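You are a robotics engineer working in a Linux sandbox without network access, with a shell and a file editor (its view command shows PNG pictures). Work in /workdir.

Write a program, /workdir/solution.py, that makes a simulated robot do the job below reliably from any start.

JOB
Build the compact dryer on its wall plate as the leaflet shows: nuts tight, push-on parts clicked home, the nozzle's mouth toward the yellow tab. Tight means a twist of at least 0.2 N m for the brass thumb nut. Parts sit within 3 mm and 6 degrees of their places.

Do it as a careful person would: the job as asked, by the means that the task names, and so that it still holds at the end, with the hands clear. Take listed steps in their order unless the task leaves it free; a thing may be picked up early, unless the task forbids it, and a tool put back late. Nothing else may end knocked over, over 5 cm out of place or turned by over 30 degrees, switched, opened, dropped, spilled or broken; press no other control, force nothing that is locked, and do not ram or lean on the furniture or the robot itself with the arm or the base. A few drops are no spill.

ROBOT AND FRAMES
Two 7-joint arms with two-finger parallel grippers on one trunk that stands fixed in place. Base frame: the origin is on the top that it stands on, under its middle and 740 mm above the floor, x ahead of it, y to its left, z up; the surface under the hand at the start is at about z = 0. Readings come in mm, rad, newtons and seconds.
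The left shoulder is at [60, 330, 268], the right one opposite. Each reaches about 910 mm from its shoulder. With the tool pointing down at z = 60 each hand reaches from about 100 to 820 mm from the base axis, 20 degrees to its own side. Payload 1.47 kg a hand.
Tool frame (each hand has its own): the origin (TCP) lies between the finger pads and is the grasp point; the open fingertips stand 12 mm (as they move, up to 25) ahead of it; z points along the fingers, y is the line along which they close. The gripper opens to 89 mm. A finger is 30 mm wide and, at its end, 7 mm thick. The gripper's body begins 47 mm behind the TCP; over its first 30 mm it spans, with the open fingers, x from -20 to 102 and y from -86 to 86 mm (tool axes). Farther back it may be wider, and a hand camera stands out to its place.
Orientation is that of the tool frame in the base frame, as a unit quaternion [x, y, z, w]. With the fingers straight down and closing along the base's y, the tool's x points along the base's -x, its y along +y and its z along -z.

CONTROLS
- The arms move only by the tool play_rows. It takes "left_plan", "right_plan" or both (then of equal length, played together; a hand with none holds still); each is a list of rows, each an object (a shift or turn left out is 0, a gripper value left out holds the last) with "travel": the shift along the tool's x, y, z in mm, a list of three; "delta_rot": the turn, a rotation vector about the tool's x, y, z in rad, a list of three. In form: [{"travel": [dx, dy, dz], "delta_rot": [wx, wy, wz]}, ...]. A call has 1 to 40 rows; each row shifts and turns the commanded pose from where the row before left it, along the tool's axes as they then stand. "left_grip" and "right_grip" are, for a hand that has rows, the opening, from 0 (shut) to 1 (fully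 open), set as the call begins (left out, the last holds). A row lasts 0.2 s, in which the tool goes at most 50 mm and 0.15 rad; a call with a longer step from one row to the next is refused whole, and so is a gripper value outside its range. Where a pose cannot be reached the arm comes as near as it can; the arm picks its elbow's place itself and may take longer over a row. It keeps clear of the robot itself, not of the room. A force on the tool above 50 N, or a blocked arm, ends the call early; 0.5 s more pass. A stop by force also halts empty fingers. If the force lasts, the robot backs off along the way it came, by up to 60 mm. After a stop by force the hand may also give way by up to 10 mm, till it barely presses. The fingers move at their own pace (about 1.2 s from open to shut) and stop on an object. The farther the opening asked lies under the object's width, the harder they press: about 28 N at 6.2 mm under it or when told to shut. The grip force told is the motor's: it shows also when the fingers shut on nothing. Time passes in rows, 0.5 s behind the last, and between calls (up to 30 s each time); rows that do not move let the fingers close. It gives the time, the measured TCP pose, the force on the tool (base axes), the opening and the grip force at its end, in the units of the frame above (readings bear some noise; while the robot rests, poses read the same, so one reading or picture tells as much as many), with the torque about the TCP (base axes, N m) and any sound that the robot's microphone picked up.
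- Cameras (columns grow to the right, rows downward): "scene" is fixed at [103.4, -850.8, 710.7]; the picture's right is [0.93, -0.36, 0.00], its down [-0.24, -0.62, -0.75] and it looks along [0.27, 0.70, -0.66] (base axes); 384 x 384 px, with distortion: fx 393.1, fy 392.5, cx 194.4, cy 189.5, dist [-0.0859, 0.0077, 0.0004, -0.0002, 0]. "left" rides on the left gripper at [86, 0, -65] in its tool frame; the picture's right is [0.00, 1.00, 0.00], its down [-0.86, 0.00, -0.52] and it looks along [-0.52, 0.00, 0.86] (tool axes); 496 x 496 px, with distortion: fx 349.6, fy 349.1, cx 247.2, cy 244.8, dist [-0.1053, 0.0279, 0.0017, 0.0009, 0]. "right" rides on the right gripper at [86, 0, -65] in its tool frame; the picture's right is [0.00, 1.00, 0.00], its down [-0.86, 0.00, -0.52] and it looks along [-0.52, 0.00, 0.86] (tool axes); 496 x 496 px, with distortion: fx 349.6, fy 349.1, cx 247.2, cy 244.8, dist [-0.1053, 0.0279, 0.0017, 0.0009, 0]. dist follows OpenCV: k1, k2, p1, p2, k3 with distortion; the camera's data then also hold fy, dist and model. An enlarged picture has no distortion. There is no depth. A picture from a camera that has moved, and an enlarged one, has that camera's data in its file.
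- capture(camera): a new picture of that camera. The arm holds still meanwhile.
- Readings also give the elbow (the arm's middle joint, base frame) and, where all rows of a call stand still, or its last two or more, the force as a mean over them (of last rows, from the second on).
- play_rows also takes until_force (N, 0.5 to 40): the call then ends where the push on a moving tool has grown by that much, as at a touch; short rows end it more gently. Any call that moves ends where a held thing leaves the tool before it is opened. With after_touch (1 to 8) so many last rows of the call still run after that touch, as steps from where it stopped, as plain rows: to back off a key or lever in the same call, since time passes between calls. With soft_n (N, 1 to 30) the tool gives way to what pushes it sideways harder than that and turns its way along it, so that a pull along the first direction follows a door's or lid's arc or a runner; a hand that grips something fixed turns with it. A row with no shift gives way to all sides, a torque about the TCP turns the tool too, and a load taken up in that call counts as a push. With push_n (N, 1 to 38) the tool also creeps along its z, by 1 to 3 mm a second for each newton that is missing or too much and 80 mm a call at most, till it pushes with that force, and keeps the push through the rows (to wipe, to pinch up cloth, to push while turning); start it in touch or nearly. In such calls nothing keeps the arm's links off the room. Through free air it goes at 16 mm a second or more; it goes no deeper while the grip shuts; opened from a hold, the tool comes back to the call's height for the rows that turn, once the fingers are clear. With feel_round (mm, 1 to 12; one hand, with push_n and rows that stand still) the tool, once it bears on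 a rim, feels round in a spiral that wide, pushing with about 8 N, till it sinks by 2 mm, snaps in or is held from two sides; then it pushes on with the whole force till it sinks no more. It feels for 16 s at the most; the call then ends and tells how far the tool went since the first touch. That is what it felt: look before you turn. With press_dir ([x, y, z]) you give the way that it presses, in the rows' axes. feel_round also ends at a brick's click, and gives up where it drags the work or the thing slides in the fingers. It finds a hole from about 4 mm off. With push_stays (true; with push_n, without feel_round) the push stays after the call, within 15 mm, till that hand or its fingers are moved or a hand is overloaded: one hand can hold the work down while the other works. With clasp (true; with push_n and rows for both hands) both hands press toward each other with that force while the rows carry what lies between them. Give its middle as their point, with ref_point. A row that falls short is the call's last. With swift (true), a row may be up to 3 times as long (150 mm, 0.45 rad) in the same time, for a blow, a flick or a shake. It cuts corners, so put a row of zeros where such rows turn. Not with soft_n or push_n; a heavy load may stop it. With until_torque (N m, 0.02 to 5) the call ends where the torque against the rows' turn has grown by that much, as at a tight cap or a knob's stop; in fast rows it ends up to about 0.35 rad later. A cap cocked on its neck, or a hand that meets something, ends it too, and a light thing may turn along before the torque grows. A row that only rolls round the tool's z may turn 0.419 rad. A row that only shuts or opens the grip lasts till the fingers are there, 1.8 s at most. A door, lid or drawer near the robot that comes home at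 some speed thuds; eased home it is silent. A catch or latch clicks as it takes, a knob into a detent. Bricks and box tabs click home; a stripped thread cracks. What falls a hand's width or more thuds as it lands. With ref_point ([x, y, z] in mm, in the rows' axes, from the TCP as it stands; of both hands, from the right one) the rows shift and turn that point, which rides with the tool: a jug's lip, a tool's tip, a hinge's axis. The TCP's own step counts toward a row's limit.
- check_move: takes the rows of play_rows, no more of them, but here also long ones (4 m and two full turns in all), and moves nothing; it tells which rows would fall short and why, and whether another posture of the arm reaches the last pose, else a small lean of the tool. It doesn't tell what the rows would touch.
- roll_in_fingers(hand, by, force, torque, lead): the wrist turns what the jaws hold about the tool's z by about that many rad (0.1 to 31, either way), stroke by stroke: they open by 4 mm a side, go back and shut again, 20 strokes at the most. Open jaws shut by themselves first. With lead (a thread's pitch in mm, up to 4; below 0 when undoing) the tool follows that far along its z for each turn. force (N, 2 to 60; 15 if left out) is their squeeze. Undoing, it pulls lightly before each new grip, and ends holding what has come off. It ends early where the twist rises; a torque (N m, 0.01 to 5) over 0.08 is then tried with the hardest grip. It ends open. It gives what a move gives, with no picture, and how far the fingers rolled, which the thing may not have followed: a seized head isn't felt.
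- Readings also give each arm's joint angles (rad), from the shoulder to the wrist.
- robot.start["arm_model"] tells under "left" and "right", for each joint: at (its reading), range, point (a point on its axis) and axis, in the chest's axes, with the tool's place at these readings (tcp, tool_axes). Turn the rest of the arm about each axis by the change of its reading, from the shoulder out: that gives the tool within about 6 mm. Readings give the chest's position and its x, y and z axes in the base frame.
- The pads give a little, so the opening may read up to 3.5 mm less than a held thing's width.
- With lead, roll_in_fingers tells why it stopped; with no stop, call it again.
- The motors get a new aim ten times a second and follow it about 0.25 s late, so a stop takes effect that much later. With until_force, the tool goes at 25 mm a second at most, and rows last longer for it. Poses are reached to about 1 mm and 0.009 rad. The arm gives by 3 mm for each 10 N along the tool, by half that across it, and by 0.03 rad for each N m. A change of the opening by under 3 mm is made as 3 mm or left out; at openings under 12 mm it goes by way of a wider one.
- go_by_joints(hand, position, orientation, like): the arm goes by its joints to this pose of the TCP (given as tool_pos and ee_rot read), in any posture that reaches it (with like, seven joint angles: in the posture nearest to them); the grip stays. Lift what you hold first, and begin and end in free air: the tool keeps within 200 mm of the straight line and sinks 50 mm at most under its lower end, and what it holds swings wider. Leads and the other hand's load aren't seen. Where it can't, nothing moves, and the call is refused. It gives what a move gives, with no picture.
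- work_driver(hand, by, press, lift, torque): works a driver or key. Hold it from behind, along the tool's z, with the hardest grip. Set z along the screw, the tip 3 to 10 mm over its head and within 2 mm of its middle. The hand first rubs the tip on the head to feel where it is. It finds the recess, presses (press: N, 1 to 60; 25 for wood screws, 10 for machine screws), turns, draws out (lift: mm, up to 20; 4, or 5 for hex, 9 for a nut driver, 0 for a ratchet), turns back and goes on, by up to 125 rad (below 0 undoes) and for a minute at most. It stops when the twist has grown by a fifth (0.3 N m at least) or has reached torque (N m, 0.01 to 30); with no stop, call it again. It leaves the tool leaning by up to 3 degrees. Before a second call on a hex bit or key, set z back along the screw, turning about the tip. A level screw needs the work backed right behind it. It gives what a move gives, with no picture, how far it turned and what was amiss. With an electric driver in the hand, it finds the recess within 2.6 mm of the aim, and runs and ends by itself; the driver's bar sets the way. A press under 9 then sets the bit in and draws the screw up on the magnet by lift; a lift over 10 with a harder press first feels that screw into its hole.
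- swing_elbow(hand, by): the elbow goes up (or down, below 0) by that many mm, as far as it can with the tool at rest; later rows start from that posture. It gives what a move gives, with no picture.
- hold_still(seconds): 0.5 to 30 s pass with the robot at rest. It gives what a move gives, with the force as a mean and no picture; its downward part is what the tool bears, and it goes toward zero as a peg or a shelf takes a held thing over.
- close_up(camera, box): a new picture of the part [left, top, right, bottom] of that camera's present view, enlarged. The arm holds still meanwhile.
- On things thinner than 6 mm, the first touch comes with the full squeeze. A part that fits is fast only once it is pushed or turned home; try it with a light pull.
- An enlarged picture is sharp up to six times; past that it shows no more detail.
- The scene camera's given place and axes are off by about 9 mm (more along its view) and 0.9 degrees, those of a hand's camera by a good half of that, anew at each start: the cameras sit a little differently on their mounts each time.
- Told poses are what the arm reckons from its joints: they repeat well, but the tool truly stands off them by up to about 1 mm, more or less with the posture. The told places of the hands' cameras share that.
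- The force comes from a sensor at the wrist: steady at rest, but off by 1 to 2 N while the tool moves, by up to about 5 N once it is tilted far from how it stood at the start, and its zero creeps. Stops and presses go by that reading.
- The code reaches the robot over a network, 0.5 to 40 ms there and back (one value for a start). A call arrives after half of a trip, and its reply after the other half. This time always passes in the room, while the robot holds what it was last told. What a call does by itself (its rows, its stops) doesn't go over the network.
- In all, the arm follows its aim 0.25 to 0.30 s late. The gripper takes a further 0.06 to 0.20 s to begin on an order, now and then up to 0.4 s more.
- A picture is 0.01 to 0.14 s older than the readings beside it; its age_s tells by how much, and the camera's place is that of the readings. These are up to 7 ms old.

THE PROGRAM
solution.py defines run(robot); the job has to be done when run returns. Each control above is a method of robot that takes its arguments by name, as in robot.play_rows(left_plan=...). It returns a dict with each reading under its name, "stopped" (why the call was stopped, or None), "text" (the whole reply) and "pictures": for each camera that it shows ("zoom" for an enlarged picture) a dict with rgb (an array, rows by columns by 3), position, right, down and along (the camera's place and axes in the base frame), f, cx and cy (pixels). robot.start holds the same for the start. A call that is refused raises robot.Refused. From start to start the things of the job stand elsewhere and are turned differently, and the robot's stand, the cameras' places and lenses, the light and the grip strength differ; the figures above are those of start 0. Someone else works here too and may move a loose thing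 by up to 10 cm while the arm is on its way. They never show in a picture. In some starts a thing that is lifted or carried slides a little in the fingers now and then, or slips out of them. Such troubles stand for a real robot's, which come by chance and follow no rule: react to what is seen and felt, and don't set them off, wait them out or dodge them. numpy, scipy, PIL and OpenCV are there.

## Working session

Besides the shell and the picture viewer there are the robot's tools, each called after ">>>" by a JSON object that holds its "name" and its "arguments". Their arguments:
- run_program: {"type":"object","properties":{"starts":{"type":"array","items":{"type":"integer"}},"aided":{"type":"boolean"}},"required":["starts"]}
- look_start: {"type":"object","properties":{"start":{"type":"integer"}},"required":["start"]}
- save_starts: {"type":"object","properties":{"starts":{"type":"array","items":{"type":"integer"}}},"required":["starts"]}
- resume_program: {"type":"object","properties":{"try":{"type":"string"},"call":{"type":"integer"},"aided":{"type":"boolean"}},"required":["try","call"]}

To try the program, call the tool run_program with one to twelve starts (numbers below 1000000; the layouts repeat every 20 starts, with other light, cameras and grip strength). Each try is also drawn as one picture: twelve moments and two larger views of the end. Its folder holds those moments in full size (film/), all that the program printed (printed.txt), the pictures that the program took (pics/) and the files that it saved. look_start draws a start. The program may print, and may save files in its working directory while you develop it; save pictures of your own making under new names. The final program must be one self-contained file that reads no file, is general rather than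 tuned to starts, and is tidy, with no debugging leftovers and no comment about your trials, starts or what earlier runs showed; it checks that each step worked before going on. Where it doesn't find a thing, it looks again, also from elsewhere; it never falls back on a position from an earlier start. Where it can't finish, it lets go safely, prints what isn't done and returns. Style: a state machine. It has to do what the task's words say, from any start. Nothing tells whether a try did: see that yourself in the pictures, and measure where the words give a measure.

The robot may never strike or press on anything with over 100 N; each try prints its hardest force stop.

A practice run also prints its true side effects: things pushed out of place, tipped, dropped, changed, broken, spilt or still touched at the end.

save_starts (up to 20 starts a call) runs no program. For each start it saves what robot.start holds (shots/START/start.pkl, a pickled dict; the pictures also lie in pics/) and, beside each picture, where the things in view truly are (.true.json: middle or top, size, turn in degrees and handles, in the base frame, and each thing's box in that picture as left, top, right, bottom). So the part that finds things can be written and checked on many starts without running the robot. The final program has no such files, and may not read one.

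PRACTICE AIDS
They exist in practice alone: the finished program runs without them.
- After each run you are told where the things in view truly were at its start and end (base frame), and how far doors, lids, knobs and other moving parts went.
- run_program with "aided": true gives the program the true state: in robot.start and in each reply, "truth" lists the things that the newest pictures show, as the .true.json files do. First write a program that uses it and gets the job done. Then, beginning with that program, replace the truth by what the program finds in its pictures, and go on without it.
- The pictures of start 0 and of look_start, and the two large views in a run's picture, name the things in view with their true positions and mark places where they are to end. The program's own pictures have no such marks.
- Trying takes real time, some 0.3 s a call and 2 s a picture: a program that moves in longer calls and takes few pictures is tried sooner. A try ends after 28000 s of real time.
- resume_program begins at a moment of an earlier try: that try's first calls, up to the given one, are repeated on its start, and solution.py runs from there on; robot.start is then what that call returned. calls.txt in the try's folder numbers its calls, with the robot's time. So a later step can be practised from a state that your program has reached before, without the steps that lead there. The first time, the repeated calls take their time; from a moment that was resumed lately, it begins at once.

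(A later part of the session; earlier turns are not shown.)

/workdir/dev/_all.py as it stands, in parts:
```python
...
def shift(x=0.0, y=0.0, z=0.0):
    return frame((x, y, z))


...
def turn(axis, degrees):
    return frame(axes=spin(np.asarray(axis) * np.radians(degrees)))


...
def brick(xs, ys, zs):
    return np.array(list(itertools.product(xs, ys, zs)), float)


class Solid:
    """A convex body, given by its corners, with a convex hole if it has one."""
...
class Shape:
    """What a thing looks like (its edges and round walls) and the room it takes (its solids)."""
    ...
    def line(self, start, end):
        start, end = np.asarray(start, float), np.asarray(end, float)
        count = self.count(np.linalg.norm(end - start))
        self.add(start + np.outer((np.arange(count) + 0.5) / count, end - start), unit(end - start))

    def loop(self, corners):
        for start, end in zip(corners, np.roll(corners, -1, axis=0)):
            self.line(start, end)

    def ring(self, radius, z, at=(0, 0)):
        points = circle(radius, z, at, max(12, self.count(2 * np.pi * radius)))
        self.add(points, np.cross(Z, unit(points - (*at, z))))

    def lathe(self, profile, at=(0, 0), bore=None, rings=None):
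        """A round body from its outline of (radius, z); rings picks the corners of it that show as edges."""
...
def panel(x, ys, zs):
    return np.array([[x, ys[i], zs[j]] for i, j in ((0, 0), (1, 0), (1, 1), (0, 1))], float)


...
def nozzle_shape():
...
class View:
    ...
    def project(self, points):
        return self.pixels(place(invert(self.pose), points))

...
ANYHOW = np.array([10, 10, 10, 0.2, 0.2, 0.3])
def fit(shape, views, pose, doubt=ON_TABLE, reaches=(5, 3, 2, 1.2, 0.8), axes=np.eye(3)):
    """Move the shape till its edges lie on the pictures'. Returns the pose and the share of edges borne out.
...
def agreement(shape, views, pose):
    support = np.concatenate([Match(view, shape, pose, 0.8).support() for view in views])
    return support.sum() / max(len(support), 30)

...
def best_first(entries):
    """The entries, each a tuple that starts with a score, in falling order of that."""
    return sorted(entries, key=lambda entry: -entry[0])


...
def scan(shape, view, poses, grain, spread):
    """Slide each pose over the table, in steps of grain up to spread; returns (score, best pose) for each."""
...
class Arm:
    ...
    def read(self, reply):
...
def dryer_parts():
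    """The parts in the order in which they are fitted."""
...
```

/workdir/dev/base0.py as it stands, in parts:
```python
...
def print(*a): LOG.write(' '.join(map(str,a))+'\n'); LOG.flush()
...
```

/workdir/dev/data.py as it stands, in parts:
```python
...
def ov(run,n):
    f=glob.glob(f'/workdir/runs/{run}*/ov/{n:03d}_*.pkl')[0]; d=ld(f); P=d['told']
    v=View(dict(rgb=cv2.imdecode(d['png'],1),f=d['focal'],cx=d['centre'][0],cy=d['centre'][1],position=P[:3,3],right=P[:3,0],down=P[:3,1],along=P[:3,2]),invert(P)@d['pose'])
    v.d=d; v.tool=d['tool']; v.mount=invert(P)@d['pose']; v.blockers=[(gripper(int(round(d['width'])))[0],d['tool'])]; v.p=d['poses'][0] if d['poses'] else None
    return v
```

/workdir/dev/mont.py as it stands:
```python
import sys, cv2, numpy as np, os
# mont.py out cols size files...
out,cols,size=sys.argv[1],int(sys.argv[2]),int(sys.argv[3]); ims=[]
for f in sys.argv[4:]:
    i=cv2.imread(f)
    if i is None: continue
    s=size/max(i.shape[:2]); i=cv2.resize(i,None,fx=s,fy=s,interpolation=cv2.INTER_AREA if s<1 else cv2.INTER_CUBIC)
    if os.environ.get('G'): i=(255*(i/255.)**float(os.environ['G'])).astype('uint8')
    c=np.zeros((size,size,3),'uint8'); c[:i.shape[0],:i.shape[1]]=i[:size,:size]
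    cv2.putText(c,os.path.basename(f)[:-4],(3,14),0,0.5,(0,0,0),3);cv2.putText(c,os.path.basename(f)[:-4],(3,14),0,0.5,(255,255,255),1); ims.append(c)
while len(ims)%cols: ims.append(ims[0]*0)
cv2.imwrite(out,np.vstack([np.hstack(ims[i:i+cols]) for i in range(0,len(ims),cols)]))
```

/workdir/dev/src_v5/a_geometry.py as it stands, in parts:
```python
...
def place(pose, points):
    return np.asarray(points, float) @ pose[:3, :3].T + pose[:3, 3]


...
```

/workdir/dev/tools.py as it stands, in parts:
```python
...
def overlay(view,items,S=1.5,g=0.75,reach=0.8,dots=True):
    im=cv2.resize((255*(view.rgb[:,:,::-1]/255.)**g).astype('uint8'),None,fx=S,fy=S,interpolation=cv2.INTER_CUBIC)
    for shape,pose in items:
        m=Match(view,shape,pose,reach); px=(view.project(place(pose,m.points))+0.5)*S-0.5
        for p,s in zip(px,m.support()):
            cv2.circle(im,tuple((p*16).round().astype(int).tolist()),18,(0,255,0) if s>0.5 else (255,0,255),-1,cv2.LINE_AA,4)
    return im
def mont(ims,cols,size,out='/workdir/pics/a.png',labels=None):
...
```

```bash
cd /workdir; n=$(grep -n "SETBACK there is no way to carry the nozzle" runs/027_start94/log.txt | head -1 | cut -d: -f1); sed -n "$((n-16)),\$p" runs/027_start94/log.txt | grep "SETBACK\|^transfer\|check:\|^HUNT\|^hunted\|shows nozzle\|moved?\|^hold\|SLIP" | head -70 | cut -c1-215
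```

```text
transfer nozzle right False 54 80 pick [ 79.57 546.99  41.15  -0.5   -0.    -0.52] put [ 47.49 264.38  41.16  88.29   0.52  -0.02] [ 238.65 -135.21    0.  ]
shows nozzle 1.14 0.67 0.9 [155.92 202.64  21.01] 1.0
shows nozzle 1.17 0.7 0.85 [156.76 202.46  21.61] 1.0
SETBACK there is no way to carry the nozzle wall 1430 cpu 356 TRUE [156.0, 201.0, 21.0] [-38.0]
shows nozzle 0.05 0.07 0.48 [-54.63 256.05  21.  ] 1.0
shows nozzle 1.05 0.62 0.85 [155.31 201.33  21.  ] 1.0
  #809 check: right hand would fall short: row 15, 16, 17, 18, 19, 20, 21, 22, 23 (row 15: the arm would meet the other arm; short by 6.0 mm and 0.017 rad; another posture of the arm reaches the last pose)
  #810 check: right hand would fall short: row 21 (row 21: the arm would meet the other arm; short by 5.0 mm and 0.0 rad; another posture of the arm reaches the last pose)
transfer nozzle right False 54 80 pick [ 79.6  544.36  41.16 -26.53  -0.23  -0.47] put [ 63.56 259.64  41.16  87.94   0.52  -0.02] [175.63 -97.63   0.  ]
shows nozzle 1.16 0.68 0.9 [155.47 200.3   21.  ] 1.0
shows nozzle 1.15 0.68 0.86 [154.83 200.38  20.76] 1.0
SETBACK the right arm did not get there: stopped in row 10 (right hand): the held thing left the tool; the commanded pose is now the measured one wall 1453 cpu 360 TRUE [110.0, 80.0, 21.0] [-23.0]
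shows nozzle 0.91 0.52 0.96 [107.68  78.49  20.99] 1.0
transfer nozzle right False 54 80 pick [ 83.55 406.61  41.15 -47.26   0.38   0.36] put [ 61.92 255.17  41.16  -0.42   0.     0.52] [ 180.13 -104.97    0.  ]
shows nozzle 0.53 0.36 0.49 [106.74  82.08  21.  ] 1.0
SETBACK the nozzle is not where it was wall 1466 cpu 361 TRUE [109.0, 79.0, 21.0] [-23.0]
shows nozzle 0.57 0.36 0.65 [112.07  75.38  21.  ] 1.0
shows nozzle 0.13 0.16 0.27 [-17.64 454.49  21.  ] 1.0
HUNT 192 nozzle [115.05  81.38  25.  ] 20 3 TRUE [[109.0, 79.0, 21.0]]
hunted nozzle 0.78 [108.95  77.67  20.67] [-0.01 -0.13 -0.99] True
transfer nozzle left False 53.64 79.64 pick [-78.52 256.86  30.56 122.54  -0.5   -0.35] put [-68.2  501.88  32.67 -91.67  -1.05   0.03] [ 256.56 -132.35   26.82]
shows nozzle 0.65 0.44 0.51 [97.33 69.37 21.03] 1.0
SETBACK the nozzle is not where it was wall 1508 cpu 383 TRUE [109.0, 79.0, 21.0] [-23.0]
shows nozzle 0.69 0.41 0.8 [108.22  78.31  20.99] 1.0
HUNT 198 nozzle [103.07  76.98  25.  ] 20 3 TRUE [[109.0, 79.0, 21.0]]
hunted nozzle 0.83 [108.47  79.11  21.05] [-0.06  0.   -1.  ] False
transfer nozzle right False 53.67 79.67 pick [ 83.32 409.22  32.69 -11.09   0.09   0.16] put [ 83.67 412.68  32.57 -89.99   0.16   0.  ] [103.63  80.27  42.  ]
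shows nozzle 1.28 0.78 0.81 [109.32  79.31  20.77] -1.0
shows nozzle 1.05 0.66 0.66 [109.26  78.86  20.97] -1.0
hold firm 0.67 [-0.34 -0.18  0.11] [0.04 0.6  0.03]
hold loose 0.67 [-0.39 -0.14  0.16] [0.24 0.62 0.09]
transfer nozzle left False 54.1 80.1 pick [-79.63 253.72  32.46  81.11  -0.17   0.03] put [-68.05 503.73  32.2  -91.78  -1.13   0.04] [ 257.42 -133.96   32.71]
shows nozzle 1.22 0.74 0.81 [107.87  79.    20.95] -1.0
shows nozzle 1.08 0.69 0.58 [107.76  78.95  21.44] -1.0
hold firm 0.68 [1.07 0.66 0.05] [-0.03  0.1  -1.52]
hold loose 0.68 [1.07 0.62 0.07] [-0.27  0.09 -1.59]
transfer nozzle right False 54.1 80.1 pick [ 46.48 261.81  38.74 -26.31   0.08   0.16] put [ 47.74 261.39  39.82  39.88  -0.39   0.47] [ 236.36 -122.65   26.64]
shows nozzle 0.11 0.19 0.02 [ 231.4  -136.27   32.28] -0.24
SETBACK the nozzle is not where it was wall 1628 cpu 444 TRUE [191.0, -156.0, 21.0] [108.0]
shows nozzle 0.51 0.32 0.67 [ 192.31 -151.38   21.01] 1.0
HUNT 208 nozzle [ 190.96 -152.31   25.  ] 20 3 TRUE [[191.0, -156.0, 21.0]]
hunted nozzle 0.64 [ 193.91 -155.23   21.55] [ 0.03 -0.09 -1.  ] False
transfer nozzle left False 67.79 89.0 pick [-74.45 508.89  30.22  30.86  -0.22   0.27] put [-73.73 502.01  36.13 -90.37  -1.13   0.01] [ 214.94 -155.08   32.48]
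shows nozzle 0.93 0.61 0.51 [ 190.7  -156.33   21.35] -1.0
shows nozzle 0.81 0.58 0.27 [ 191.02 -156.59   20.84] -1.0
hold firm 0.59 [0.18 0.15 0.36] [-0.   -0.41  1.35]
hold loose 0.71 [ 0.9   0.86 -0.63] [ 1.71 -2.84  0.7 ]
SLIPPED
transfer nozzle left False 66.85 89.0 pick [-74.65 500.33  39.61 -89.53   0.    -0.26] put [-74.71 505.28  36.25  -0.04  -0.    -0.01] [ 193.93 -135.59   27.02]
shows nozzle 0.97 0.63 0.58 [ 193.34 -155.4    25.67] -0.0
shows nozzle 0.91 0.6 0.52 [ 193.48 -155.58   25.98] -0.0
hold firm 0.31 [0.15 0.42 0.08] [-0.01 -0.21  1.79]
hold loose 0.61 [-0.71  2.06  0.92] [-0.13  0.17 -0.43]
SLIPPED
transfer nozzle left False 67.79 89.0 pick [-74.52 510.48  35.86  -4.97  -0.23   0.62] put [-73.44 502.88  26.14 -90.55  -0.96   0.01] [ 198.19 -160.75    0.  ]
shows nozzle 1.02 0.68 0.46 [ 189.36 -158.18   26.02] 0.0
shows nozzle 0.98 0.67 0.35 [ 189.85 -159.09   26.21] 0.0
hold firm 0.73 [-0.34  0.22  0.17] [ 0.04 -1.35 -0.51]
hold loose 0.75 [-1.    0.42 -0.84] [ 1.13 -3.46 -1.53]
  #1021 check: left hand would fall short: row 19 (row 19: the arm would meet the other arm; short by 18.0 mm and 0.0 rad; another posture of the arm reaches the last pose)
transfer nozzle left True 64.3 89.0 pick [-74.54 505.22  31.77 117.91   0.    -0.  ] put [-43.63 347.81 133.56 133.47  -0.    -0.  ] [316.84  89.89 101.79]
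shows nozzle 1.04 0.65 0.66 [ 193.44 -158.63   21.04] 1.0
shows nozzle 1.04 0.67 0.56 [ 193.68 -158.32   21.72] 1.0
SETBACK the left arm did not get there: stopped in row 6 (left hand): the held thing left the tool; the commanded pose is now the measured one wall 1744 cpu 497 TRUE [120.0, -59.0, 22.0] [177.0]
shows nozzle 0.6 0.36 0.79 [121.51 -56.49  21.  ] 1.0
shows nozzle 0.15 0.13 0.5 [-142.57 -413.45   21.  ] 1.0
shows nozzle 0.16 0.11 0.64 [-82.83  83.85  21.  ] 1.0
shows nozzle 0.07 0.1 0.42 [ -57.   -297.21   21.  ] 1.0
HUNT 223 nozzle [116.31 -53.01  25.  ] 20 3 TRUE [[120.0, -58.0, 21.0]]
hunted nozzle 0.88 [121.82 -57.06  20.47] [-0.01  0.04 -1.  ] True
```

```bash
cd /workdir; n=$(grep -n "^HUNT 223" runs/027_start94/log.txt | head -1 | cut -d: -f1); sed -n "$n,\$p" runs/027_start94/log.txt | grep "SETBACK\|^transfer\|^HUNT\|^hunted\|moved?\|SLIP\|shows nozzle [01].[6-9]\|shows nozzle 1" | head -60 | cut -c1-175; ls runs/027_start94/ck* | tail -3
```

```text
HUNT 223 nozzle [116.31 -53.01  25.  ] 20 3 TRUE [[120.0, -58.0, 21.0]]
hunted nozzle 0.88 [121.82 -57.06  20.47] [-0.01  0.04 -1.  ] True
transfer nozzle left False 53.64 79.64 pick [-80.84 388.09  32.54  21.82  -0.02   0.18] put [-68.05 506.16  31.76 -91.51  -1.13   0.03] [ 257.81 -136.36   33.83]
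shows nozzle 0.68 0.42 0.74 [120.66 -58.56  20.55] -1.0
shows nozzle 0.63 0.41 0.59 [120.32 -57.53  19.61] -1.0
SETBACK the left arm did not get there: stopped in row 5 (left hand): the held thing left the tool; the commanded pose is now the measured one wall 1791 cpu 518 TRUE [118.0, -
shows nozzle 0.63 0.39 0.68 [114.97 -36.1   20.99] 1.0
HUNT 230 nozzle [115.53 -38.    25.  ] 20 3 TRUE [[118.0, -41.0, 21.0]]
hunted nozzle 0.91 [118.82 -39.47  20.7 ] [-0.    0.03 -1.  ] True
transfer nozzle left False 67.58 89.0 pick [-80.11 375.35  28.82  99.45  -0.36   0.03] put [-64.06 562.61  34.72 -90.25  -1.13   0.  ] [ 320.65 -176.77   32.26]
shows nozzle 0.71 0.47 0.52 [117.2  -40.39  20.56] -1.0
shows nozzle 0.67 0.52 0.15 [115.11 -39.94  19.55] -1.0
SLIPPED
transfer nozzle left False 67.58 89.0 pick [-65.05 562.65  39.77 -89.26   0.17   0.  ] put [-64.09 563.31  32.27 -90.32  -1.13   0.01] [ 307.82 -183.71    8.57]
SETBACK the nozzle is not where it was wall 1843 cpu 539 TRUE [303.0, -177.0, 26.0] [-64.0]
HUNT 238 nozzle [ 303.44 -181.3    25.  ] 20 3 TRUE [[303.0, -177.0, 26.0]]
hunted nozzle 0.55 [ 305.98 -173.79   29.06] [ 0.91  0.41 -0.08] False
HUNT 245 nozzle [364.84  89.74  25.  ] 125 3 TRUE [[303.0, -177.0, 26.0]]
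hunted nozzle 0.58 [405.58 112.94 130.04] [-0.77  0.64 -0.02] False
HUNT 249 nozzle [405.58 112.94 130.04] 20 3 TRUE [[303.0, -177.0, 26.0]]
hunted nozzle 0.43 [419.96 117.4  135.4 ] [ 0.52 -0.69 -0.5 ] False
SETBACK the nozzle was not found wall 1990 cpu 608 TRUE [303.0, -177.0, 26.0] [-64.0]
HUNT 277 nozzle [ 303.88 -177.68   25.  ] 20 3 TRUE [[303.0, -177.0, 26.0]]
hunted nozzle 0.56 [ 306.19 -173.96   30.29] [ 0.91  0.41 -0.06] False
SETBACK the nozzle was not found wall 2056 cpu 622 TRUE [303.0, -177.0, 26.0] [-64.0]
HUNT 299 nozzle [ 307.5  -185.16   25.  ] 20 3 TRUE [[303.0, -177.0, 26.0]]
hunted nozzle 0.6 [ 305.91 -173.68   28.68] [ 0.91  0.4  -0.09] False
HUNT 314 nozzle [155.9  31.   25. ] 20 3 TRUE [[303.0, -177.0, 26.0]]
hunted nozzle 0.03 [163.93  40.92  49.81] [ 1.   -0.01  0.03] False
SETBACK the nozzle was not found wall 2139 cpu 643 TRUE [303.0, -177.0, 26.0] [-64.0]
HUNT 326 nozzle [ 299.88 -181.66   25.  ] 125 3 TRUE [[303.0, -177.0, 26.0]]
hunted nozzle 0.71 [ 306.55 -170.2    32.36] [ 0.92  0.4  -0.03] False
HUNT 330 nozzle [ 306.55 -170.2    32.36] 20 3 TRUE [[303.0, -177.0, 26.0]]
hunted nozzle 0.55 [ 306.22 -174.76   28.53] [ 0.91  0.39 -0.11] False
SETBACK the nozzle was not found wall 2257 cpu 706 TRUE [303.0, -177.0, 26.0] [-64.0]
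runs/027_start94/ck_746.pkl
runs/027_start94/ck_774.pkl
runs/027_start94/ck_90.pkl
```

```bash
cd /workdir; ls runs/027_start94/ov | grep jpg | sed -n '186,245p' | tr '\n' ' '; python3 dev/mont.py pics/a.png 4 400 runs/027_start94/ov/{193,194,195,237,239,240,241,278}_*.jpg
```

```text
197_rec.jpg 199_hunt.jpg 200_hunt.jpg 201_hunt.jpg 202_insp.jpg 203_hold.jpg 204_insp.jpg 205_hold.jpg 206_insp.jpg 207_rec.jpg 209_hunt.jpg 210_hunt.jpg 211_hunt.jpg 212_insp.jpg 213_hold.jpg 214_insp.jpg 215_hold.jpg 216_insp.jpg 217_hold.jpg 218_insp.jpg 219_rec.jpg 220_rec.jpg 221_rec.jpg 222_rec.jpg 224_hunt.jpg 225_hunt.jpg 226_hunt.jpg 227_insp.jpg 228_rec.jpg 229_rec.jpg 231_hunt.jpg 232_hunt.jpg 233_hunt.jpg 234_insp.jpg 235_hold.jpg 236_insp.jpg 237_rec.jpg 239_hunt.jpg 240_hunt.jpg 241_hunt.jpg 242_base.jpg 243_base.jpg 244_base.jpg 246_hunt.jpg 247_hunt.jpg 248_hunt.jpg 250_hunt.jpg 251_hunt.jpg 252_hunt.jpg 253_rec.jpg 254_rec.jpg 255_rec.jpg 256_rec.jpg 257_rec.jpg 258_rec.jpg 259_rec.jpg 260_rec.jpg 261_rec.jpg 262_rec.jpg 263_rec.jpg 
```

View /workdir/pics/a.png

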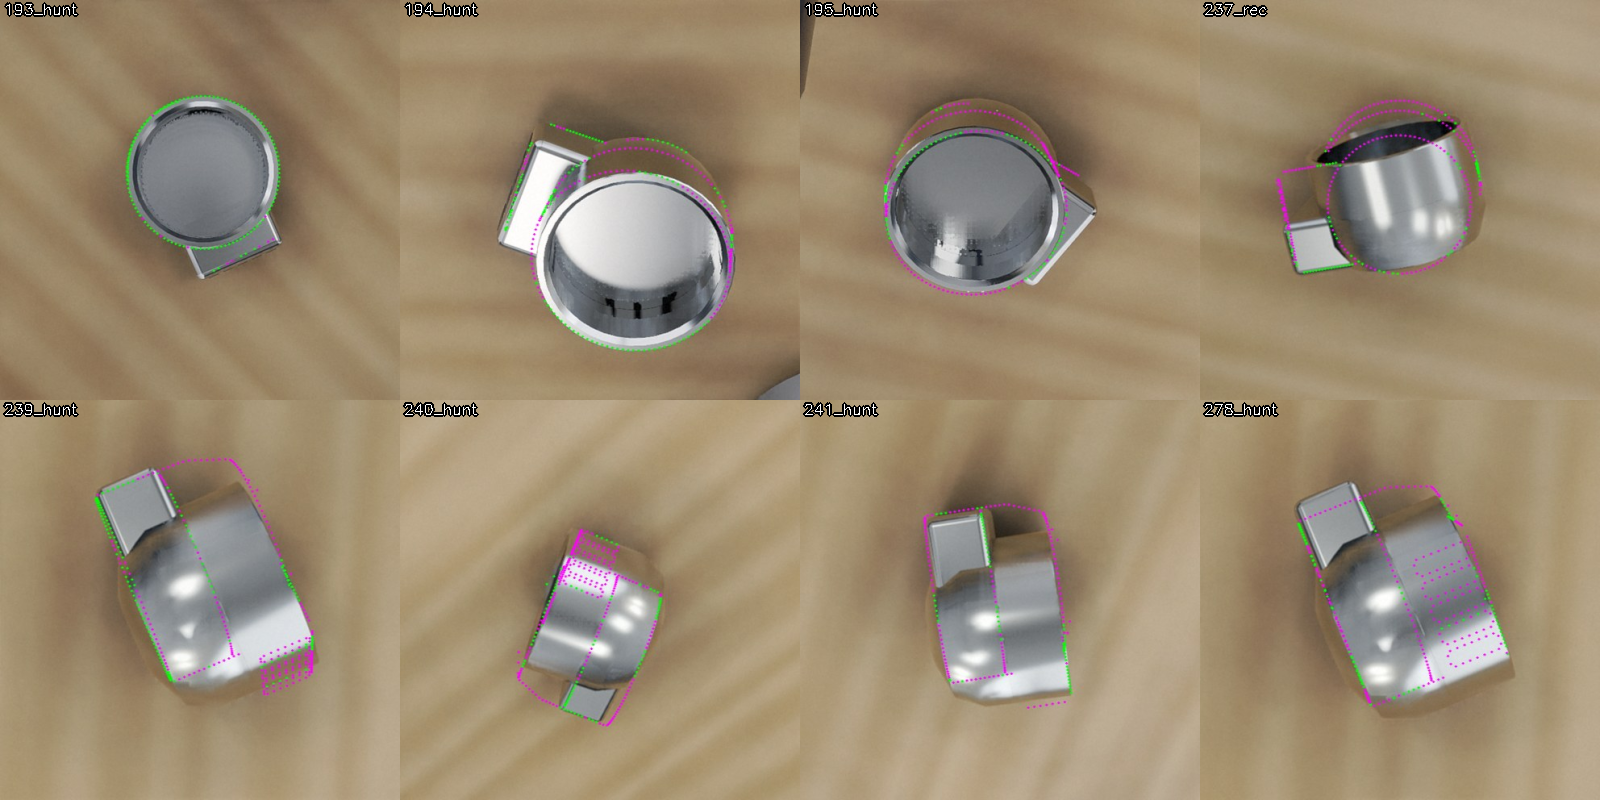

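```bash
cd /workdir; cat dev/data.py | head -40; cat dev/t_hunt.py; sed -n 100,175p src/a_geometry.py
```

```text
exec(open('/workdir/dev/tools.py').read())
SHORT={'white capacitor':'capacitor','fan motor':'motor','black fan housing':'housing','blue timer':'timer','green terminal block':'terminal','red fuse carrier':'fuse','orange fan':'fan','brass thumb nut':'nut','yellow air filter':'filter','brown heater':'heater','white dryer cover':'cover','air nozzle':'nozzle','teal button cap':'button','dryer wall plate':'plate','dryer leaflet':'leaflet'}
def truth(start):
    L=start%20; out={}
    def add(t):
        if t['name'] in SHORT: out[(SHORT[t['name']],tuple(t['centre']))]=dict(t,kind=SHORT[t['name']])
    for f in glob.glob(f'/workdir/shots/{L}/pics/*.true.json'):
        for t in json.load(open(f))['things']: add(t)
    for f in glob.glob('/workdir/runs/010_start*/survey.pkl'):
        if int(f.split('start')[1].split('/')[0])%20==L:
            for k,s,p,pic,tr in ld(f):
                if k=='wide':
                    for t in tr: add(t)
    return list(out.values())
def pic(f):
    p=json.load(open(f[:-4]+'.json')); p['rgb']=cv2.imread(f)[:,:,::-1].copy(); return p
def views_of(run,first=False):
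    out=[]
    for f in sorted(glob.glob(f'/workdir/runs/{run}/pics/*.png')):
        if '/000_' in f and not first or 'scene' in f: continue
        v=View(pic(f)); v.file=f; v.kind=f.split('_')[-1][:-4]; v.tool=v.told@invert(CAMERA); v.blockers=[(gripper(89)[0],v.tool)]; out.append(v)
    return out
RUNS=['009_start0']+[f'010_start{k}' for k in range(20,30)]
def startof(run): return int(run.split('start')[1])
def ov(run,n):
    f=glob.glob(f'/workdir/runs/{run}*/ov/{n:03d}_*.pkl')[0]; d=ld(f); P=d['told']
    v=View(dict(rgb=cv2.imdecode(d['png'],1),f=d['focal'],cx=d['centre'][0],cy=d['centre'][1],position=P[:3,3],right=P[:3,0],down=P[:3,1],along=P[:3,2]),invert(P)@d['pose'])
    v.d=d; v.tool=d['tool']; v.mount=invert(P)@d['pose']; v.blockers=[(gripper(int(round(d['width'])))[0],d['tool'])]; v.p=d['poses'][0] if d['poses'] else None
    return v
exec(open('/workdir/dev/data.py').read())
import time
VERB=os.environ.get('V')
def log(*a):
    if VERB: print(*[np.round(x,2) if isinstance(x,(np.ndarray,float)) else x for x in a])
def show(*a): pass
class R:
    Refused=KeyError
    def __init__(s): s.start=ld('/workdir/shots/0/start.pkl')
def load_hunt(f):
    d=ld(f); job=Job(R())
    for t,(p,fitted) in zip([job.plate,job.leaflet,*job.parts],d['things']):
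        t.pose=p
        if fitted: t.fitted=True; job.plate.take_in(t)
    views=[]
    for v,t in zip(d['views'],d['tints']):
        P=v['pose']; w=View(dict(rgb=cv2.imdecode(v['png'],1),f=v['focal'],cx=v['centre'][0],cy=v['centre'][1],position=P[:3,3],right=P[:3,0],down=P[:3,1],along=P[:3,2]),blockers=[(gripper(89)[0],v['tool']),*job.things()])
        w.tint=np.unpackbits(t)[:w.size.prod()].reshape(w.size[::-1]).astype(bool); views.append(w)
    part=job.parts[d['part']]
    middles=d.get('middles') if 'middles' in d else [d['spot']+h*Z for h in np.arange(25,d['top']+part.size/2,55)]
    return job,part,views,middles,d
if __name__=='__main__':
    ims=[]
    for f in sys.argv[1:]:
        job,part,views,middles,d=load_hunt(f); t0=time.time()
        pose,merit=locate_anyhow(part,views,middles,d['spread'])
        c=place(pose,part.centre); e=min([np.linalg.norm(c-t) for t in d['true']] or [-1])
        print(f[5:],part.name,d['spread'],f'merit {merit:.2f} err {e:.1f}',c,pose[:3,2],f'{time.time()-t0:.0f}s',flush=True)
        ims+=[overlay(v,[(part.shape,pose)],1) for v in views]
    mont(ims[:12],3,400)
def brick(xs, ys, zs):
    return np.array(list(itertools.product(xs, ys, zs)), float)


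class Solid:
    """A convex body, given by its corners, with a convex hole if it has one."""

    SKIN = 0.2

    def __init__(self, corners, hole=None):
        self.corners, self.hole_corners = np.asarray(corners, float), hole
        self.planes = self.planes_of(self.corners)
        self.hole = None if hole is None else self.planes_of(hole)

    def moved(self, pose):
        return Solid(place(pose, self.corners), None if self.hole is None else place(pose, self.hole_corners))

    @staticmethod
    def planes_of(corners):
        return np.unique(ConvexHull(corners).equations.round(5), axis=0)

    @staticmethod
    def passage(planes, points, rays, skin):
        """Where each ray enters and leaves the body, as shares of its length."""
        height = points @ planes[:, :3].T + planes[:, 3] + skin
        slope = rays @ planes[:, :3].T
        slope[np.abs(slope) < 1e-9] = 1e-9
        crossing = -height / slope
        return np.where(slope < 0, crossing, 0).max(1).clip(0), np.where(slope > 0, crossing, 1).min(1)

    def encloses(self, points, depth):
        """Which of the points lie deeper than that in the body."""
        inside = (points @ self.planes[:, :3].T + self.planes[:, 3]).max(1) < -depth
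        if self.hole is None:
            return inside
        return inside & ((points @ self.hole[:, :3].T + self.hole[:, 3]).max(1) > depth)

    def hides(self, points, eye):
        enter, leave = self.passage(self.planes, points, eye - points, self.SKIN)
        hidden = enter < leave
        if self.hole is not None:
            hole_enter, hole_leave = self.passage(self.hole, points, eye - points, -self.SKIN)
            hidden &= (hole_enter > enter) | (hole_leave < leave)
        return hidden


class Shape:
    """What a thing looks like (its edges and round walls) and the room it takes (its solids)."""

    def __init__(self, spacing=2.0):
        self.spacing = spacing
        self.points = np.zeros((0, 3))
        self.tangents = np.zeros((0, 3))
        self.walls = np.zeros((0, 5))
        self.solids = []

    def count(self, length):
        return max(2, int(round(length / self.spacing)))

    def add(self, points, tangents):
        self.points = np.vstack([self.points, points])
        self.tangents = np.vstack([self.tangents, np.broadcast_to(tangents, points.shape)])

    def line(self, start, end):
        start, end = np.asarray(start, float), np.asarray(end, float)
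        count = self.count(np.linalg.norm(end - start))
        self.add(start + np.outer((np.arange(count) + 0.5) / count, end - start), unit(end - start))

    def loop(self, corners):
        for start, end in zip(corners, np.roll(corners, -1, axis=0)):
            self.line(start, end)

    def ring(self, radius, z, at=(0, 0)):
        points = circle(radius, z, at, max(12, self.count(2 * np.pi * radius)))
        self.add(points, np.cross(Z, unit(points - (*at, z))))
```

```bash
cd /workdir; sed -n 175,230p src/a_geometry.py; cat dev/tools.py | head -50; cat > /tmp/t2.py <<'E'
exec(open('/workdir/dev/data.py').read())
ims=[]
for n in (239,240,241,231,232,233):
    v=ov('027_start94',n); c=v.project(place(v.p,(0,0,21))); s=48*v.focal/np.linalg.norm(v.eye-v.p[:3,3])
    M=np.array([[260/s,0,260-c[0]*260/s],[0,260/s,260-c[1]*260/s]])
    im=cv2.warpAffine(v.rgb[:,:,::-1],M,(520,520),flags=cv2.INTER_CUBIC); ims.append(im)
cv2.imwrite('/workdir/pics/a.png',np.vstack([np.hstack(ims[:3]),np.hstack(ims[3:])]))
E
python3 /tmp/t2.py
```

```text
    def lathe(self, profile, at=(0, 0), bore=None, rings=None):
        """A round body from its outline of (radius, z); rings picks the corners of it that show as edges."""
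        for index in range(len(profile)) if rings is None else rings:
            self.ring(*profile[index], at)
        for (r0, z0), (r1, z1) in zip(profile, profile[1:]):
            if z1 - z0 > 3.5:
                count = self.count(z1 - z0)
                share = (np.arange(count) + 0.5) / count
                self.walls = np.vstack([self.walls, np.c_[np.tile(at, (count, 1)), r0 + (r1 - r0) * share,
                                                          z0 + (z1 - z0) * share,
                                                          np.full(count, (r1 - r0) / (z1 - z0))]])
        hole = bore and np.vstack([circle(bore * 1.01, z, at) for z in (profile[0][1] - 1, profile[-1][1] + 1)])
        self.solids.append(Solid(np.vstack([circle(r, z, at) for r, z in profile]), hole))

    def prism(self, layers, hole=None):
        """A body with flat faces from its horizontal sections, lowest first."""
        for layer in layers:
            self.loop(layer)
        for lower, upper in zip(layers, layers[1:]):
            if upper[0, 2] - lower[0, 2] > 5:
                for start, end in zip(lower, upper):
                    self.line(start, end)
        self.solids.append(Solid(np.vstack(layers), hole))

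    def include(self, other, pose):
        """Take in another shape that stands upright at this pose."""
        self.add(place(pose, other.points), other.tangents @ pose[:3, :3].T)
        centres = place(pose, other.walls[:, [0, 1, 3]])
        self.walls = np.vstack([self.walls, np.c_[centres[:, :2], other.walls[:, 2], centres[:, 2], other.walls[:, 4]]])
        self.solids += [solid.moved(pose) for solid in other.solids]

    def corners(self):
        return np.vstack([solid.corners for solid in self.solids])

    def edges(self, eye):
        """Edge points and their directions for an eye at this place: sharp edges and the outlines of walls."""
        points, tangents = [self.points], [self.tangents]
        centre, (radius, z, slope) = self.walls[:, :2], self.walls[:, 2:].T
        toward = eye[:2] - centre
        cosine = (radius + slope * (eye[2] - z)) / np.maximum(np.linalg.norm(toward, axis=1), 1e-6)
        shows = np.abs(cosine) < 0.95
        for side in (-1, 1):
            angle = np.arctan2(toward[:, 1], toward[:, 0]) + side * np.arccos(cosine.clip(-1, 1))
            out = np.c_[np.cos(angle), np.sin(angle)]
            points.append(np.c_[centre + radius[:, None] * out, z][shows])
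            tangents.append(unit(np.c_[slope[:, None] * out, np.ones(len(z))])[shows])
        return np.vstack(points), np.vstack(tangents)

    def hides(self, points, eye):
        hidden = np.zeros(len(points), bool)
        for solid in self.solids:
            hidden[~hidden] = solid.hides(points[~hidden], eye)
        return hidden

import sys,glob,pickle,json,os
_src=''.join(open(f).read() for f in sorted(glob.glob('/workdir/src/*.py')))
exec(compile(_src,'/workdir/dev/_all.py','exec'),globals()); open('/workdir/dev/_all.py','w').write(_src)
np.set_printoptions(precision=2,suppress=True,linewidth=200)
def ld(f): return pickle.load(open(f,'rb'))
def overlay(view,items,S=1.5,g=0.75,reach=0.8,dots=True):
    im=cv2.resize((255*(view.rgb[:,:,::-1]/255.)**g).astype('uint8'),None,fx=S,fy=S,interpolation=cv2.INTER_CUBIC)
    for shape,pose in items:
        m=Match(view,shape,pose,reach); px=(view.project(place(pose,m.points))+0.5)*S-0.5
        for p,s in zip(px,m.support()):
            cv2.circle(im,tuple((p*16).round().astype(int).tolist()),18,(0,255,0) if s>0.5 else (255,0,255),-1,cv2.LINE_AA,4)
    return im
def mont(ims,cols,size,out='/workdir/pics/a.png',labels=None):
    o=[]
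    for k,i in enumerate(ims):
        s=size/max(i.shape[:2]); i=cv2.resize(i,None,fx=s,fy=s,interpolation=cv2.INTER_AREA if s<1 else cv2.INTER_CUBIC)
        c=np.zeros((size,size,3),'uint8'); c[:i.shape[0],:i.shape[1]]=i[:size,:size]
        if labels: cv2.putText(c,str(labels[k]),(3,14),0,0.5,(0,0,0),3);cv2.putText(c,str(labels[k]),(3,14),0,0.5,(255,255,255),1)
        o.append(c)
    while len(o)%cols: o.append(o[0]*0)
    cv2.imwrite(out,np.vstack([np.hstack(o[i:i+cols]) for i in range(0,len(o),cols)]))
class Frozen(Shape):
    rec=[]; pos=None
    def count(s,l):
        if Frozen.pos is None: n=Shape.count(s,l); Frozen.rec.append(n); return n
        Frozen.pos+=1; return Frozen.rec[Frozen.pos-1]
def measure(build,dims,views,pose,free_mount=False,mount=np.eye(4),reaches=(3,2,1.5,1,.8,.6,.6),pdoubt=(5,5,.05,1e-4,1e-4,.1),ddoubt=1.0,jitter=False):
    """refine dims (dict) of build(Shape, dims)"""
    keys=list(dims); d0=np.array([dims[k] for k in keys],float); nd=len(keys)
    doubt=np.r_[np.full(nd,ddoubt),pdoubt,np.array([5,5,5,.02,.02,.02,.01])*(1 if free_mount else 1e-5)]
    grp=None
    if jitter:
        grp=[];eyes=[]
        for v in views:
            j=[i for i,e in enumerate(eyes) if np.linalg.norm(e-v.told[:3,3])<3]
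            if not j: eyes.append(v.told[:3,3]); j=[len(eyes)-1]
            grp.append(j[0])
        doubt=np.r_[doubt,np.full(3*len(eyes),jitter)]
    vals=np.zeros(len(doubt)); f0=[v.focal for v in views]; cache={}
    def shape_of(v):
        key=v[:nd].tobytes()
        if key not in cache:
            if len(cache)==0: Frozen.rec=[];Frozen.pos=None
            else: Frozen.pos=0
            cache[key]=build(Frozen,dict(zip(keys,d0+v[:nd])))
        return cache[key]
    def setup(v):
        M=nudge(mount,v[nd+6:nd+12])
        for i,(w,f) in enumerate(zip(views,f0)):
            w.pose=w.told@M; w.focal=f*(1+v[nd+12])
```

View /workdir/pics/a.png

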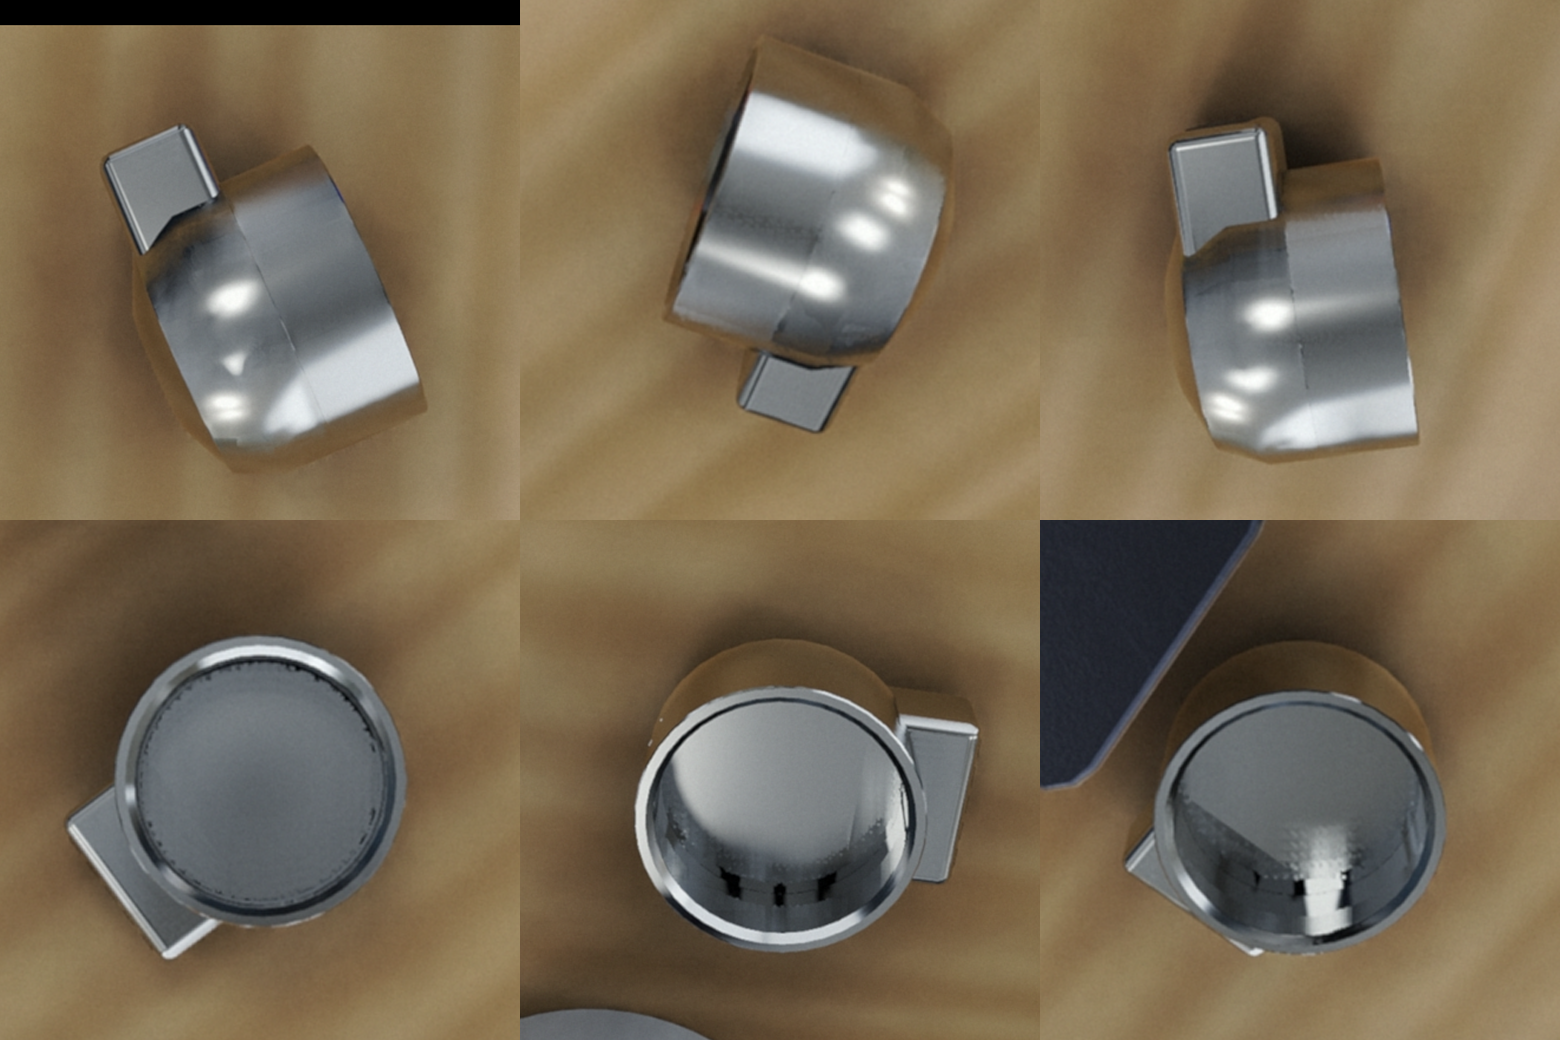

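```bash
cd /workdir; ctx(){ n=$(grep -n "$2" runs/027_start$1/log.txt | head -1 | cut -d: -f1); echo "=== $1"; sed -n "$((n-$3)),$((n+$4))p" runs/027_start$1/log.txt | grep -v "^  miss\|^STATE" | cut -c1-250; }; ctx 95 "SETBACK" 7 8; ctx 82 "SETBACK" 8 8; ctx 87 "SETBACK the heater" 22 0; ctx 80 "SETBACK" 12 0; cat dev/drop.py
```

```text
=== 95
  #191 t270.8 play l plan=2 grip=0.58 [447.4, -123.5, 28.8] F [2.2, -0.5, -0.8] w 52.0 e340 
  #192 t272.0 play l plan=3 [403.9, -163.1, 56.4] F [2.3, -0.2, -1.0] w 52.0 e333 
  #193 check: left hand would fall short: row 1 (row 1: the arm would meet the other arm; short by 4.0 mm and 0.0 rad; another posture of the arm reaches the last pose)
  #194 t273.1 play l plan=9 [403.9, -163.4, 82.5] F [2.3, -0.4, -0.8] w 52.0 e347 left hand out of reach, approached as far as the arm can: row 2 (row 2: the arm would meet the other arm; short by 27.0 mm and 0.0 rad)
SETBACK the left hand can't rise wall 212 cpu 30 TRUE [459.0, -113.0, 21.0] [-135.0]
  #195 check: left hand would fall short: row 1, 2, 3 (row 1: the arm would meet the other arm; short by 22.0 mm and 0.0 rad; no clear posture reaches the last pose from here; it does with the tool turned by [-0.36
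  #196 check: left hand would fall short: row 1, 2, 3 (row 1: the arm would meet the other arm; short by 22.0 mm and 0.0 rad; no clear posture reaches the last pose from here; it does with the tool turned by [-0.17
  #198 t276.6 play l plan=10 [403.0, -164.4, 203.3] F [0.4, 0.2, -0.4] w 52.0 e496 
  #200 t280.1 play l plan=14 [574.0, 159.9, 283.2] F [0.6, 0.2, -0.1] w 52.0 e541 
=== 82
shows timer 1.1 0.86 0.89 [402.05 202.07  22.2 ] 1.0
grasp off 0.86 [ 0.43 -0.54 -1.18]
  #237 t362.5 play l plan=2 grip=0.27 [401.7, 201.5, 46.1] F [0.4, -0.2, 0.0] w 36.0 e559 
  #239 t365.9 play l plan=14 [358.8, 94.9, 106.5] F [0.4, -0.3, -0.6] w 36.0 e564 
  #240 t369.1 play l plan=13 [412.3, -27.2, 78.2] F [-3.9, 0.3, 10.4] w 29.5 e526 
  #241 t370.3 play l plan=1 [413.3, -27.5, 78.0] F [-10.2, 3.8, 26.4] w 27.6 e525 
SETBACK the left arm did not get there: it fell short wall 259 cpu 39 TRUE [411.0, -36.0, 30.0] [90.0]
  #242 t371.2 play l plan=2 grip=0.27 [413.4, -27.6, 77.9] F [-9.9, 3.6, 26.3] w 27.6 e525 
  #243 t373.6 play l plan=2 grip=0.49 [414.9, -27.7, 79.8] F [0.6, -0.2, -0.3] w 43.7 e526 
  #245 t374.7 play l plan=3 [414.5, -23.1, 130.3] F [0.2, -0.2, -0.4] w 43.7 e540 
  #246 t376.4 play l plan=6 [413.7, -23.4, 300.1] F [0.6, -0.1, -0.5] w 43.7 e556 
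  #247 t378.3 go_b l  [334.3, 660.3, 430.5] F [0.3, -0.1, -0.4] w 43.7 e565 
=== 87
hold firm 0.89 [-0.66 -1.    0.57] [-0.    0.03  0.03]
hold loose 0.9 [-0.72 -1.08  0.69] [-0.    0.08  0.09]
  ov094
  #455 t1012.7 play l plan=1 [452.8, -49.9, 56.1] F [-0.6, -0.7, 0.2] w 39.9 e414 
  #456 t1015.1 play l plan=14 until_force=2.5 [453.2, -50.1, 46.3] F [-0.7, -0.7, 1.2] w 39.9 e408 stopped in row 9 (left hand): FORCE
  #457 t1016.5 play l plan=2 grip=0.63 [453.2, -50.0, 46.3] F [-1.0, -0.4, 0.9] w 55.5 e408 
  #458 t1017.6 play l plan=3 [414.3, -93.8, 72.9] F [-0.7, -0.4, 1.0] w 55.5 e401 
  #460 t1021.0 play l plan=12 [440.0, -65.9, 113.9] F [-1.0, -0.4, 0.3] w 55.5 e488 
  #461 t1024.0 play l plan=12 [465.6, -33.7, 144.8] F [-0.6, 0.0, 0.2] w 55.5 e514 J[-0.   0.5  0.8  1.8 -0.3  1.   0.2] 
transfer heater left True 40 66 pick [-42.43 544.9   80.06   0.63  -0.09  -0.  ] put [-28.55 293.56  83.34  28.31   0.     0.01] [317.6  190.1    4.58]
inspect 2.53 1.81
  ov095
shows heater 0.67 0.46 0.9 [460.77 -40.86  38.73] 1.0
SETBACK the heater is not where it was wall 730 cpu 72 TRUE [460.0, -43.0, 39.0] [-133.0]
=== 80
inspect 0.23 0.04
  ov101
shows heater 1.16 0.88 0.67 [451.98 200.06  20.11] 0.0
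  #434 t1014.4 play l plan=1 grip=0.74 [423.2, 190.1, 63.7] F [-0.3, 1.4, 0.4] w 66.0 e549 J[-1.1 -0.3  1.5  2.7 -1.3  0.1 -1. ] 
  #435 t1017.0 play l plan=10 until_force=6 [444.9, 197.8, 31.5] F [-0.5, 1.0, 0.5] w 66.0 e466 J[-1.4 -0.8  1.7  2.6 -1.4 -0.3 -0.8] 
shows heater 1.21 0.88 0.81 [451.85 199.64  20.58] -0.0
grasp off 0.88 [ 0.46 -0.91 -0.65]
  #437 t1018.7 play l plan=2 grip=0.31 [444.8, 197.9, 31.5] F [-0.5, 1.0, 1.2] w 40.0 e465 J[-1.4 -0.8  1.7  2.6 -1.4 -0.3 -0.8] 
  #438 check: left hand would fall short: row 14 (row 14: the arm would meet the robot's body; short by 20.0 mm and 0.122 rad; another posture of the arm reaches the last pose)
SETBACK there is no way to carry the heater wall 831 cpu 112 TRUE [451.0, 200.0, 20.0] [111.0]

# ---- practice only: let each part fall once
_align, _carry, _DONE = Job.align, Job.carry, set()
_RNG = [None]
def _rng(job):
    if _RNG[0] is None: _RNG[0] = np.random.default_rng(int(abs(job.plate.pose[1, 3] * 1000)) + SEED)
    return _RNG[0]
def _drop(job, goal):
    arm = job.arm
    for up in range(0, 120, 8):
        g = shift(z=up) @ goal
        if job.room().clear(place(g, arm.hull(job.transfer.width + 10, place(job.held, job.part.skin))), 4): break
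    if not arm.travel(arm.route(arm.aim, g, job.room(), arm.hull(job.transfer.width, place(job.held, job.part.skin)))): return
    _DONE.add(job.part); log("DROPPING", job.part.name, place(arm.pose @ job.held, job.part.centre))
    arm.grip(job.transfer.width + 10)
    raise Setback("dropped on purpose")
def align(self):
    r = _rng(self)
    if self.part not in _DONE and self.part.name not in SPARE_PARTS:
        inward = (self.plate.pose - self.transfer.goal)[:3, 3] * (1, 1, 0)
        size = 6 if self.part.hides_plate else 25
        goal = shift(*r.uniform(-size, size, 2), r.uniform(0, 15)) @ self.arm.aim @ turn(Y, r.uniform(-15, 15) * (not self.part.hides_plate))
        if r.random() < ON_TABLE_SHARE:
            spot = self.free_spots(self.part)[0]
            goal = shift(*(spot - goal[:3, 3]) * (1, 1, 0)) @ goal @ turn(Y, r.choice([-30, 30]) * (not self.part.hides_plate))
            goal[2, 3] = 120
        _drop(self, goal)
    return _align(self)
Job.align = align
SEED, ON_TABLE_SHARE, SPARE_PARTS = 1, 0.15, []
```

```bash
cd /workdir; cat > /tmp/t3.py <<'E'
exec(open('/workdir/dev/data.py').read())
def log(*a): pass
def noz(v=1):
    shape = Shape(1.5)
    shape.lathe([(27.05, 0), (27.05, 17.4)], bore=23.3)
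    shape.lathe([(27.05, 17.4), (26.9, 26), (23, 36.8), (12, 41), (1, 42)], rings=[2])
    shape.ring(23.3, 0); shape.ring(25.2,0)
    shape.solids.append(Solid(brick((-37, -10), (-17.2, 17.2), (20, 35.7))))
    shape.spacing = 1.0
    for z,x in ((36,-17),(20,-22)):
        shape.line((-36.4, -15, z), (-36.4, 15, z))
        for side in (-1, 1):
            shape.line((-35, 17.15 * side, z), (x, 17.15 * side, z))
    for side in (-1,1): shape.line((-36.6,17.15*side,21),(-36.6,17.15*side,35))
    shape.spacing = 2.0
    for y in range(-12, 13, 6):
        shape.loop(panel(-37.3, (y - 2.1, y + 2.1), (21.7, 34.9)))
    return shape
new,old=noz(),nozzle_shape()
part=dryer_parts()[-1]
ims=[]
for ns,c in (((239,240,241),(303,-177,26)),((231,232,233),(118,-41,21))):
    vs=[ov('027_start94',n) for n in ns]
    best=[]
    base=[turn(X,90),turn(X,-90)] if ns[0]==239 else [turn(X,180)]
    for b in base:
      for roll in ((-20,0,20) if ns[0]==239 else (0,)):
        ps=[shift(*c)@turn(Z,y)@b@turn(Z,roll)@shift(*-part.centre) for y in range(0,360,5)]
        for _,p in best_first(scan(new,vs[0],ps,1.0,6))[:3]:
            best.append(fit(new,vs,p,ANYHOW,(3,2,1.5,1,.8))[::-1])
    a,p=best_first(best)[0]; print(a,agreement(old,vs,p),place(p,part.centre),p[2,:3])
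    for v in vs:
        im=overlay(v,[(new,p)],2.0); cc=v.project(place(p,part.centre))*2; s=int(2*46*v.focal/np.linalg.norm(v.eye-p[:3,3]))
        x,y=int(cc[0]),int(cc[1]); ims.append(im[max(0,y-s):y+s,max(0,x-s):x+s])
mont(ims,3,500)
E
python3 /tmp/t3.py
```

```text
0.6470128808375141 0.5712548714913586 [ 302.46 -177.52   25.42] [0.32 0.95 0.03]
0.6165519967012715 0.5908699997869713 [118.61 -39.6   20.63] [ 0.02 -0.01 -1.  ]
```

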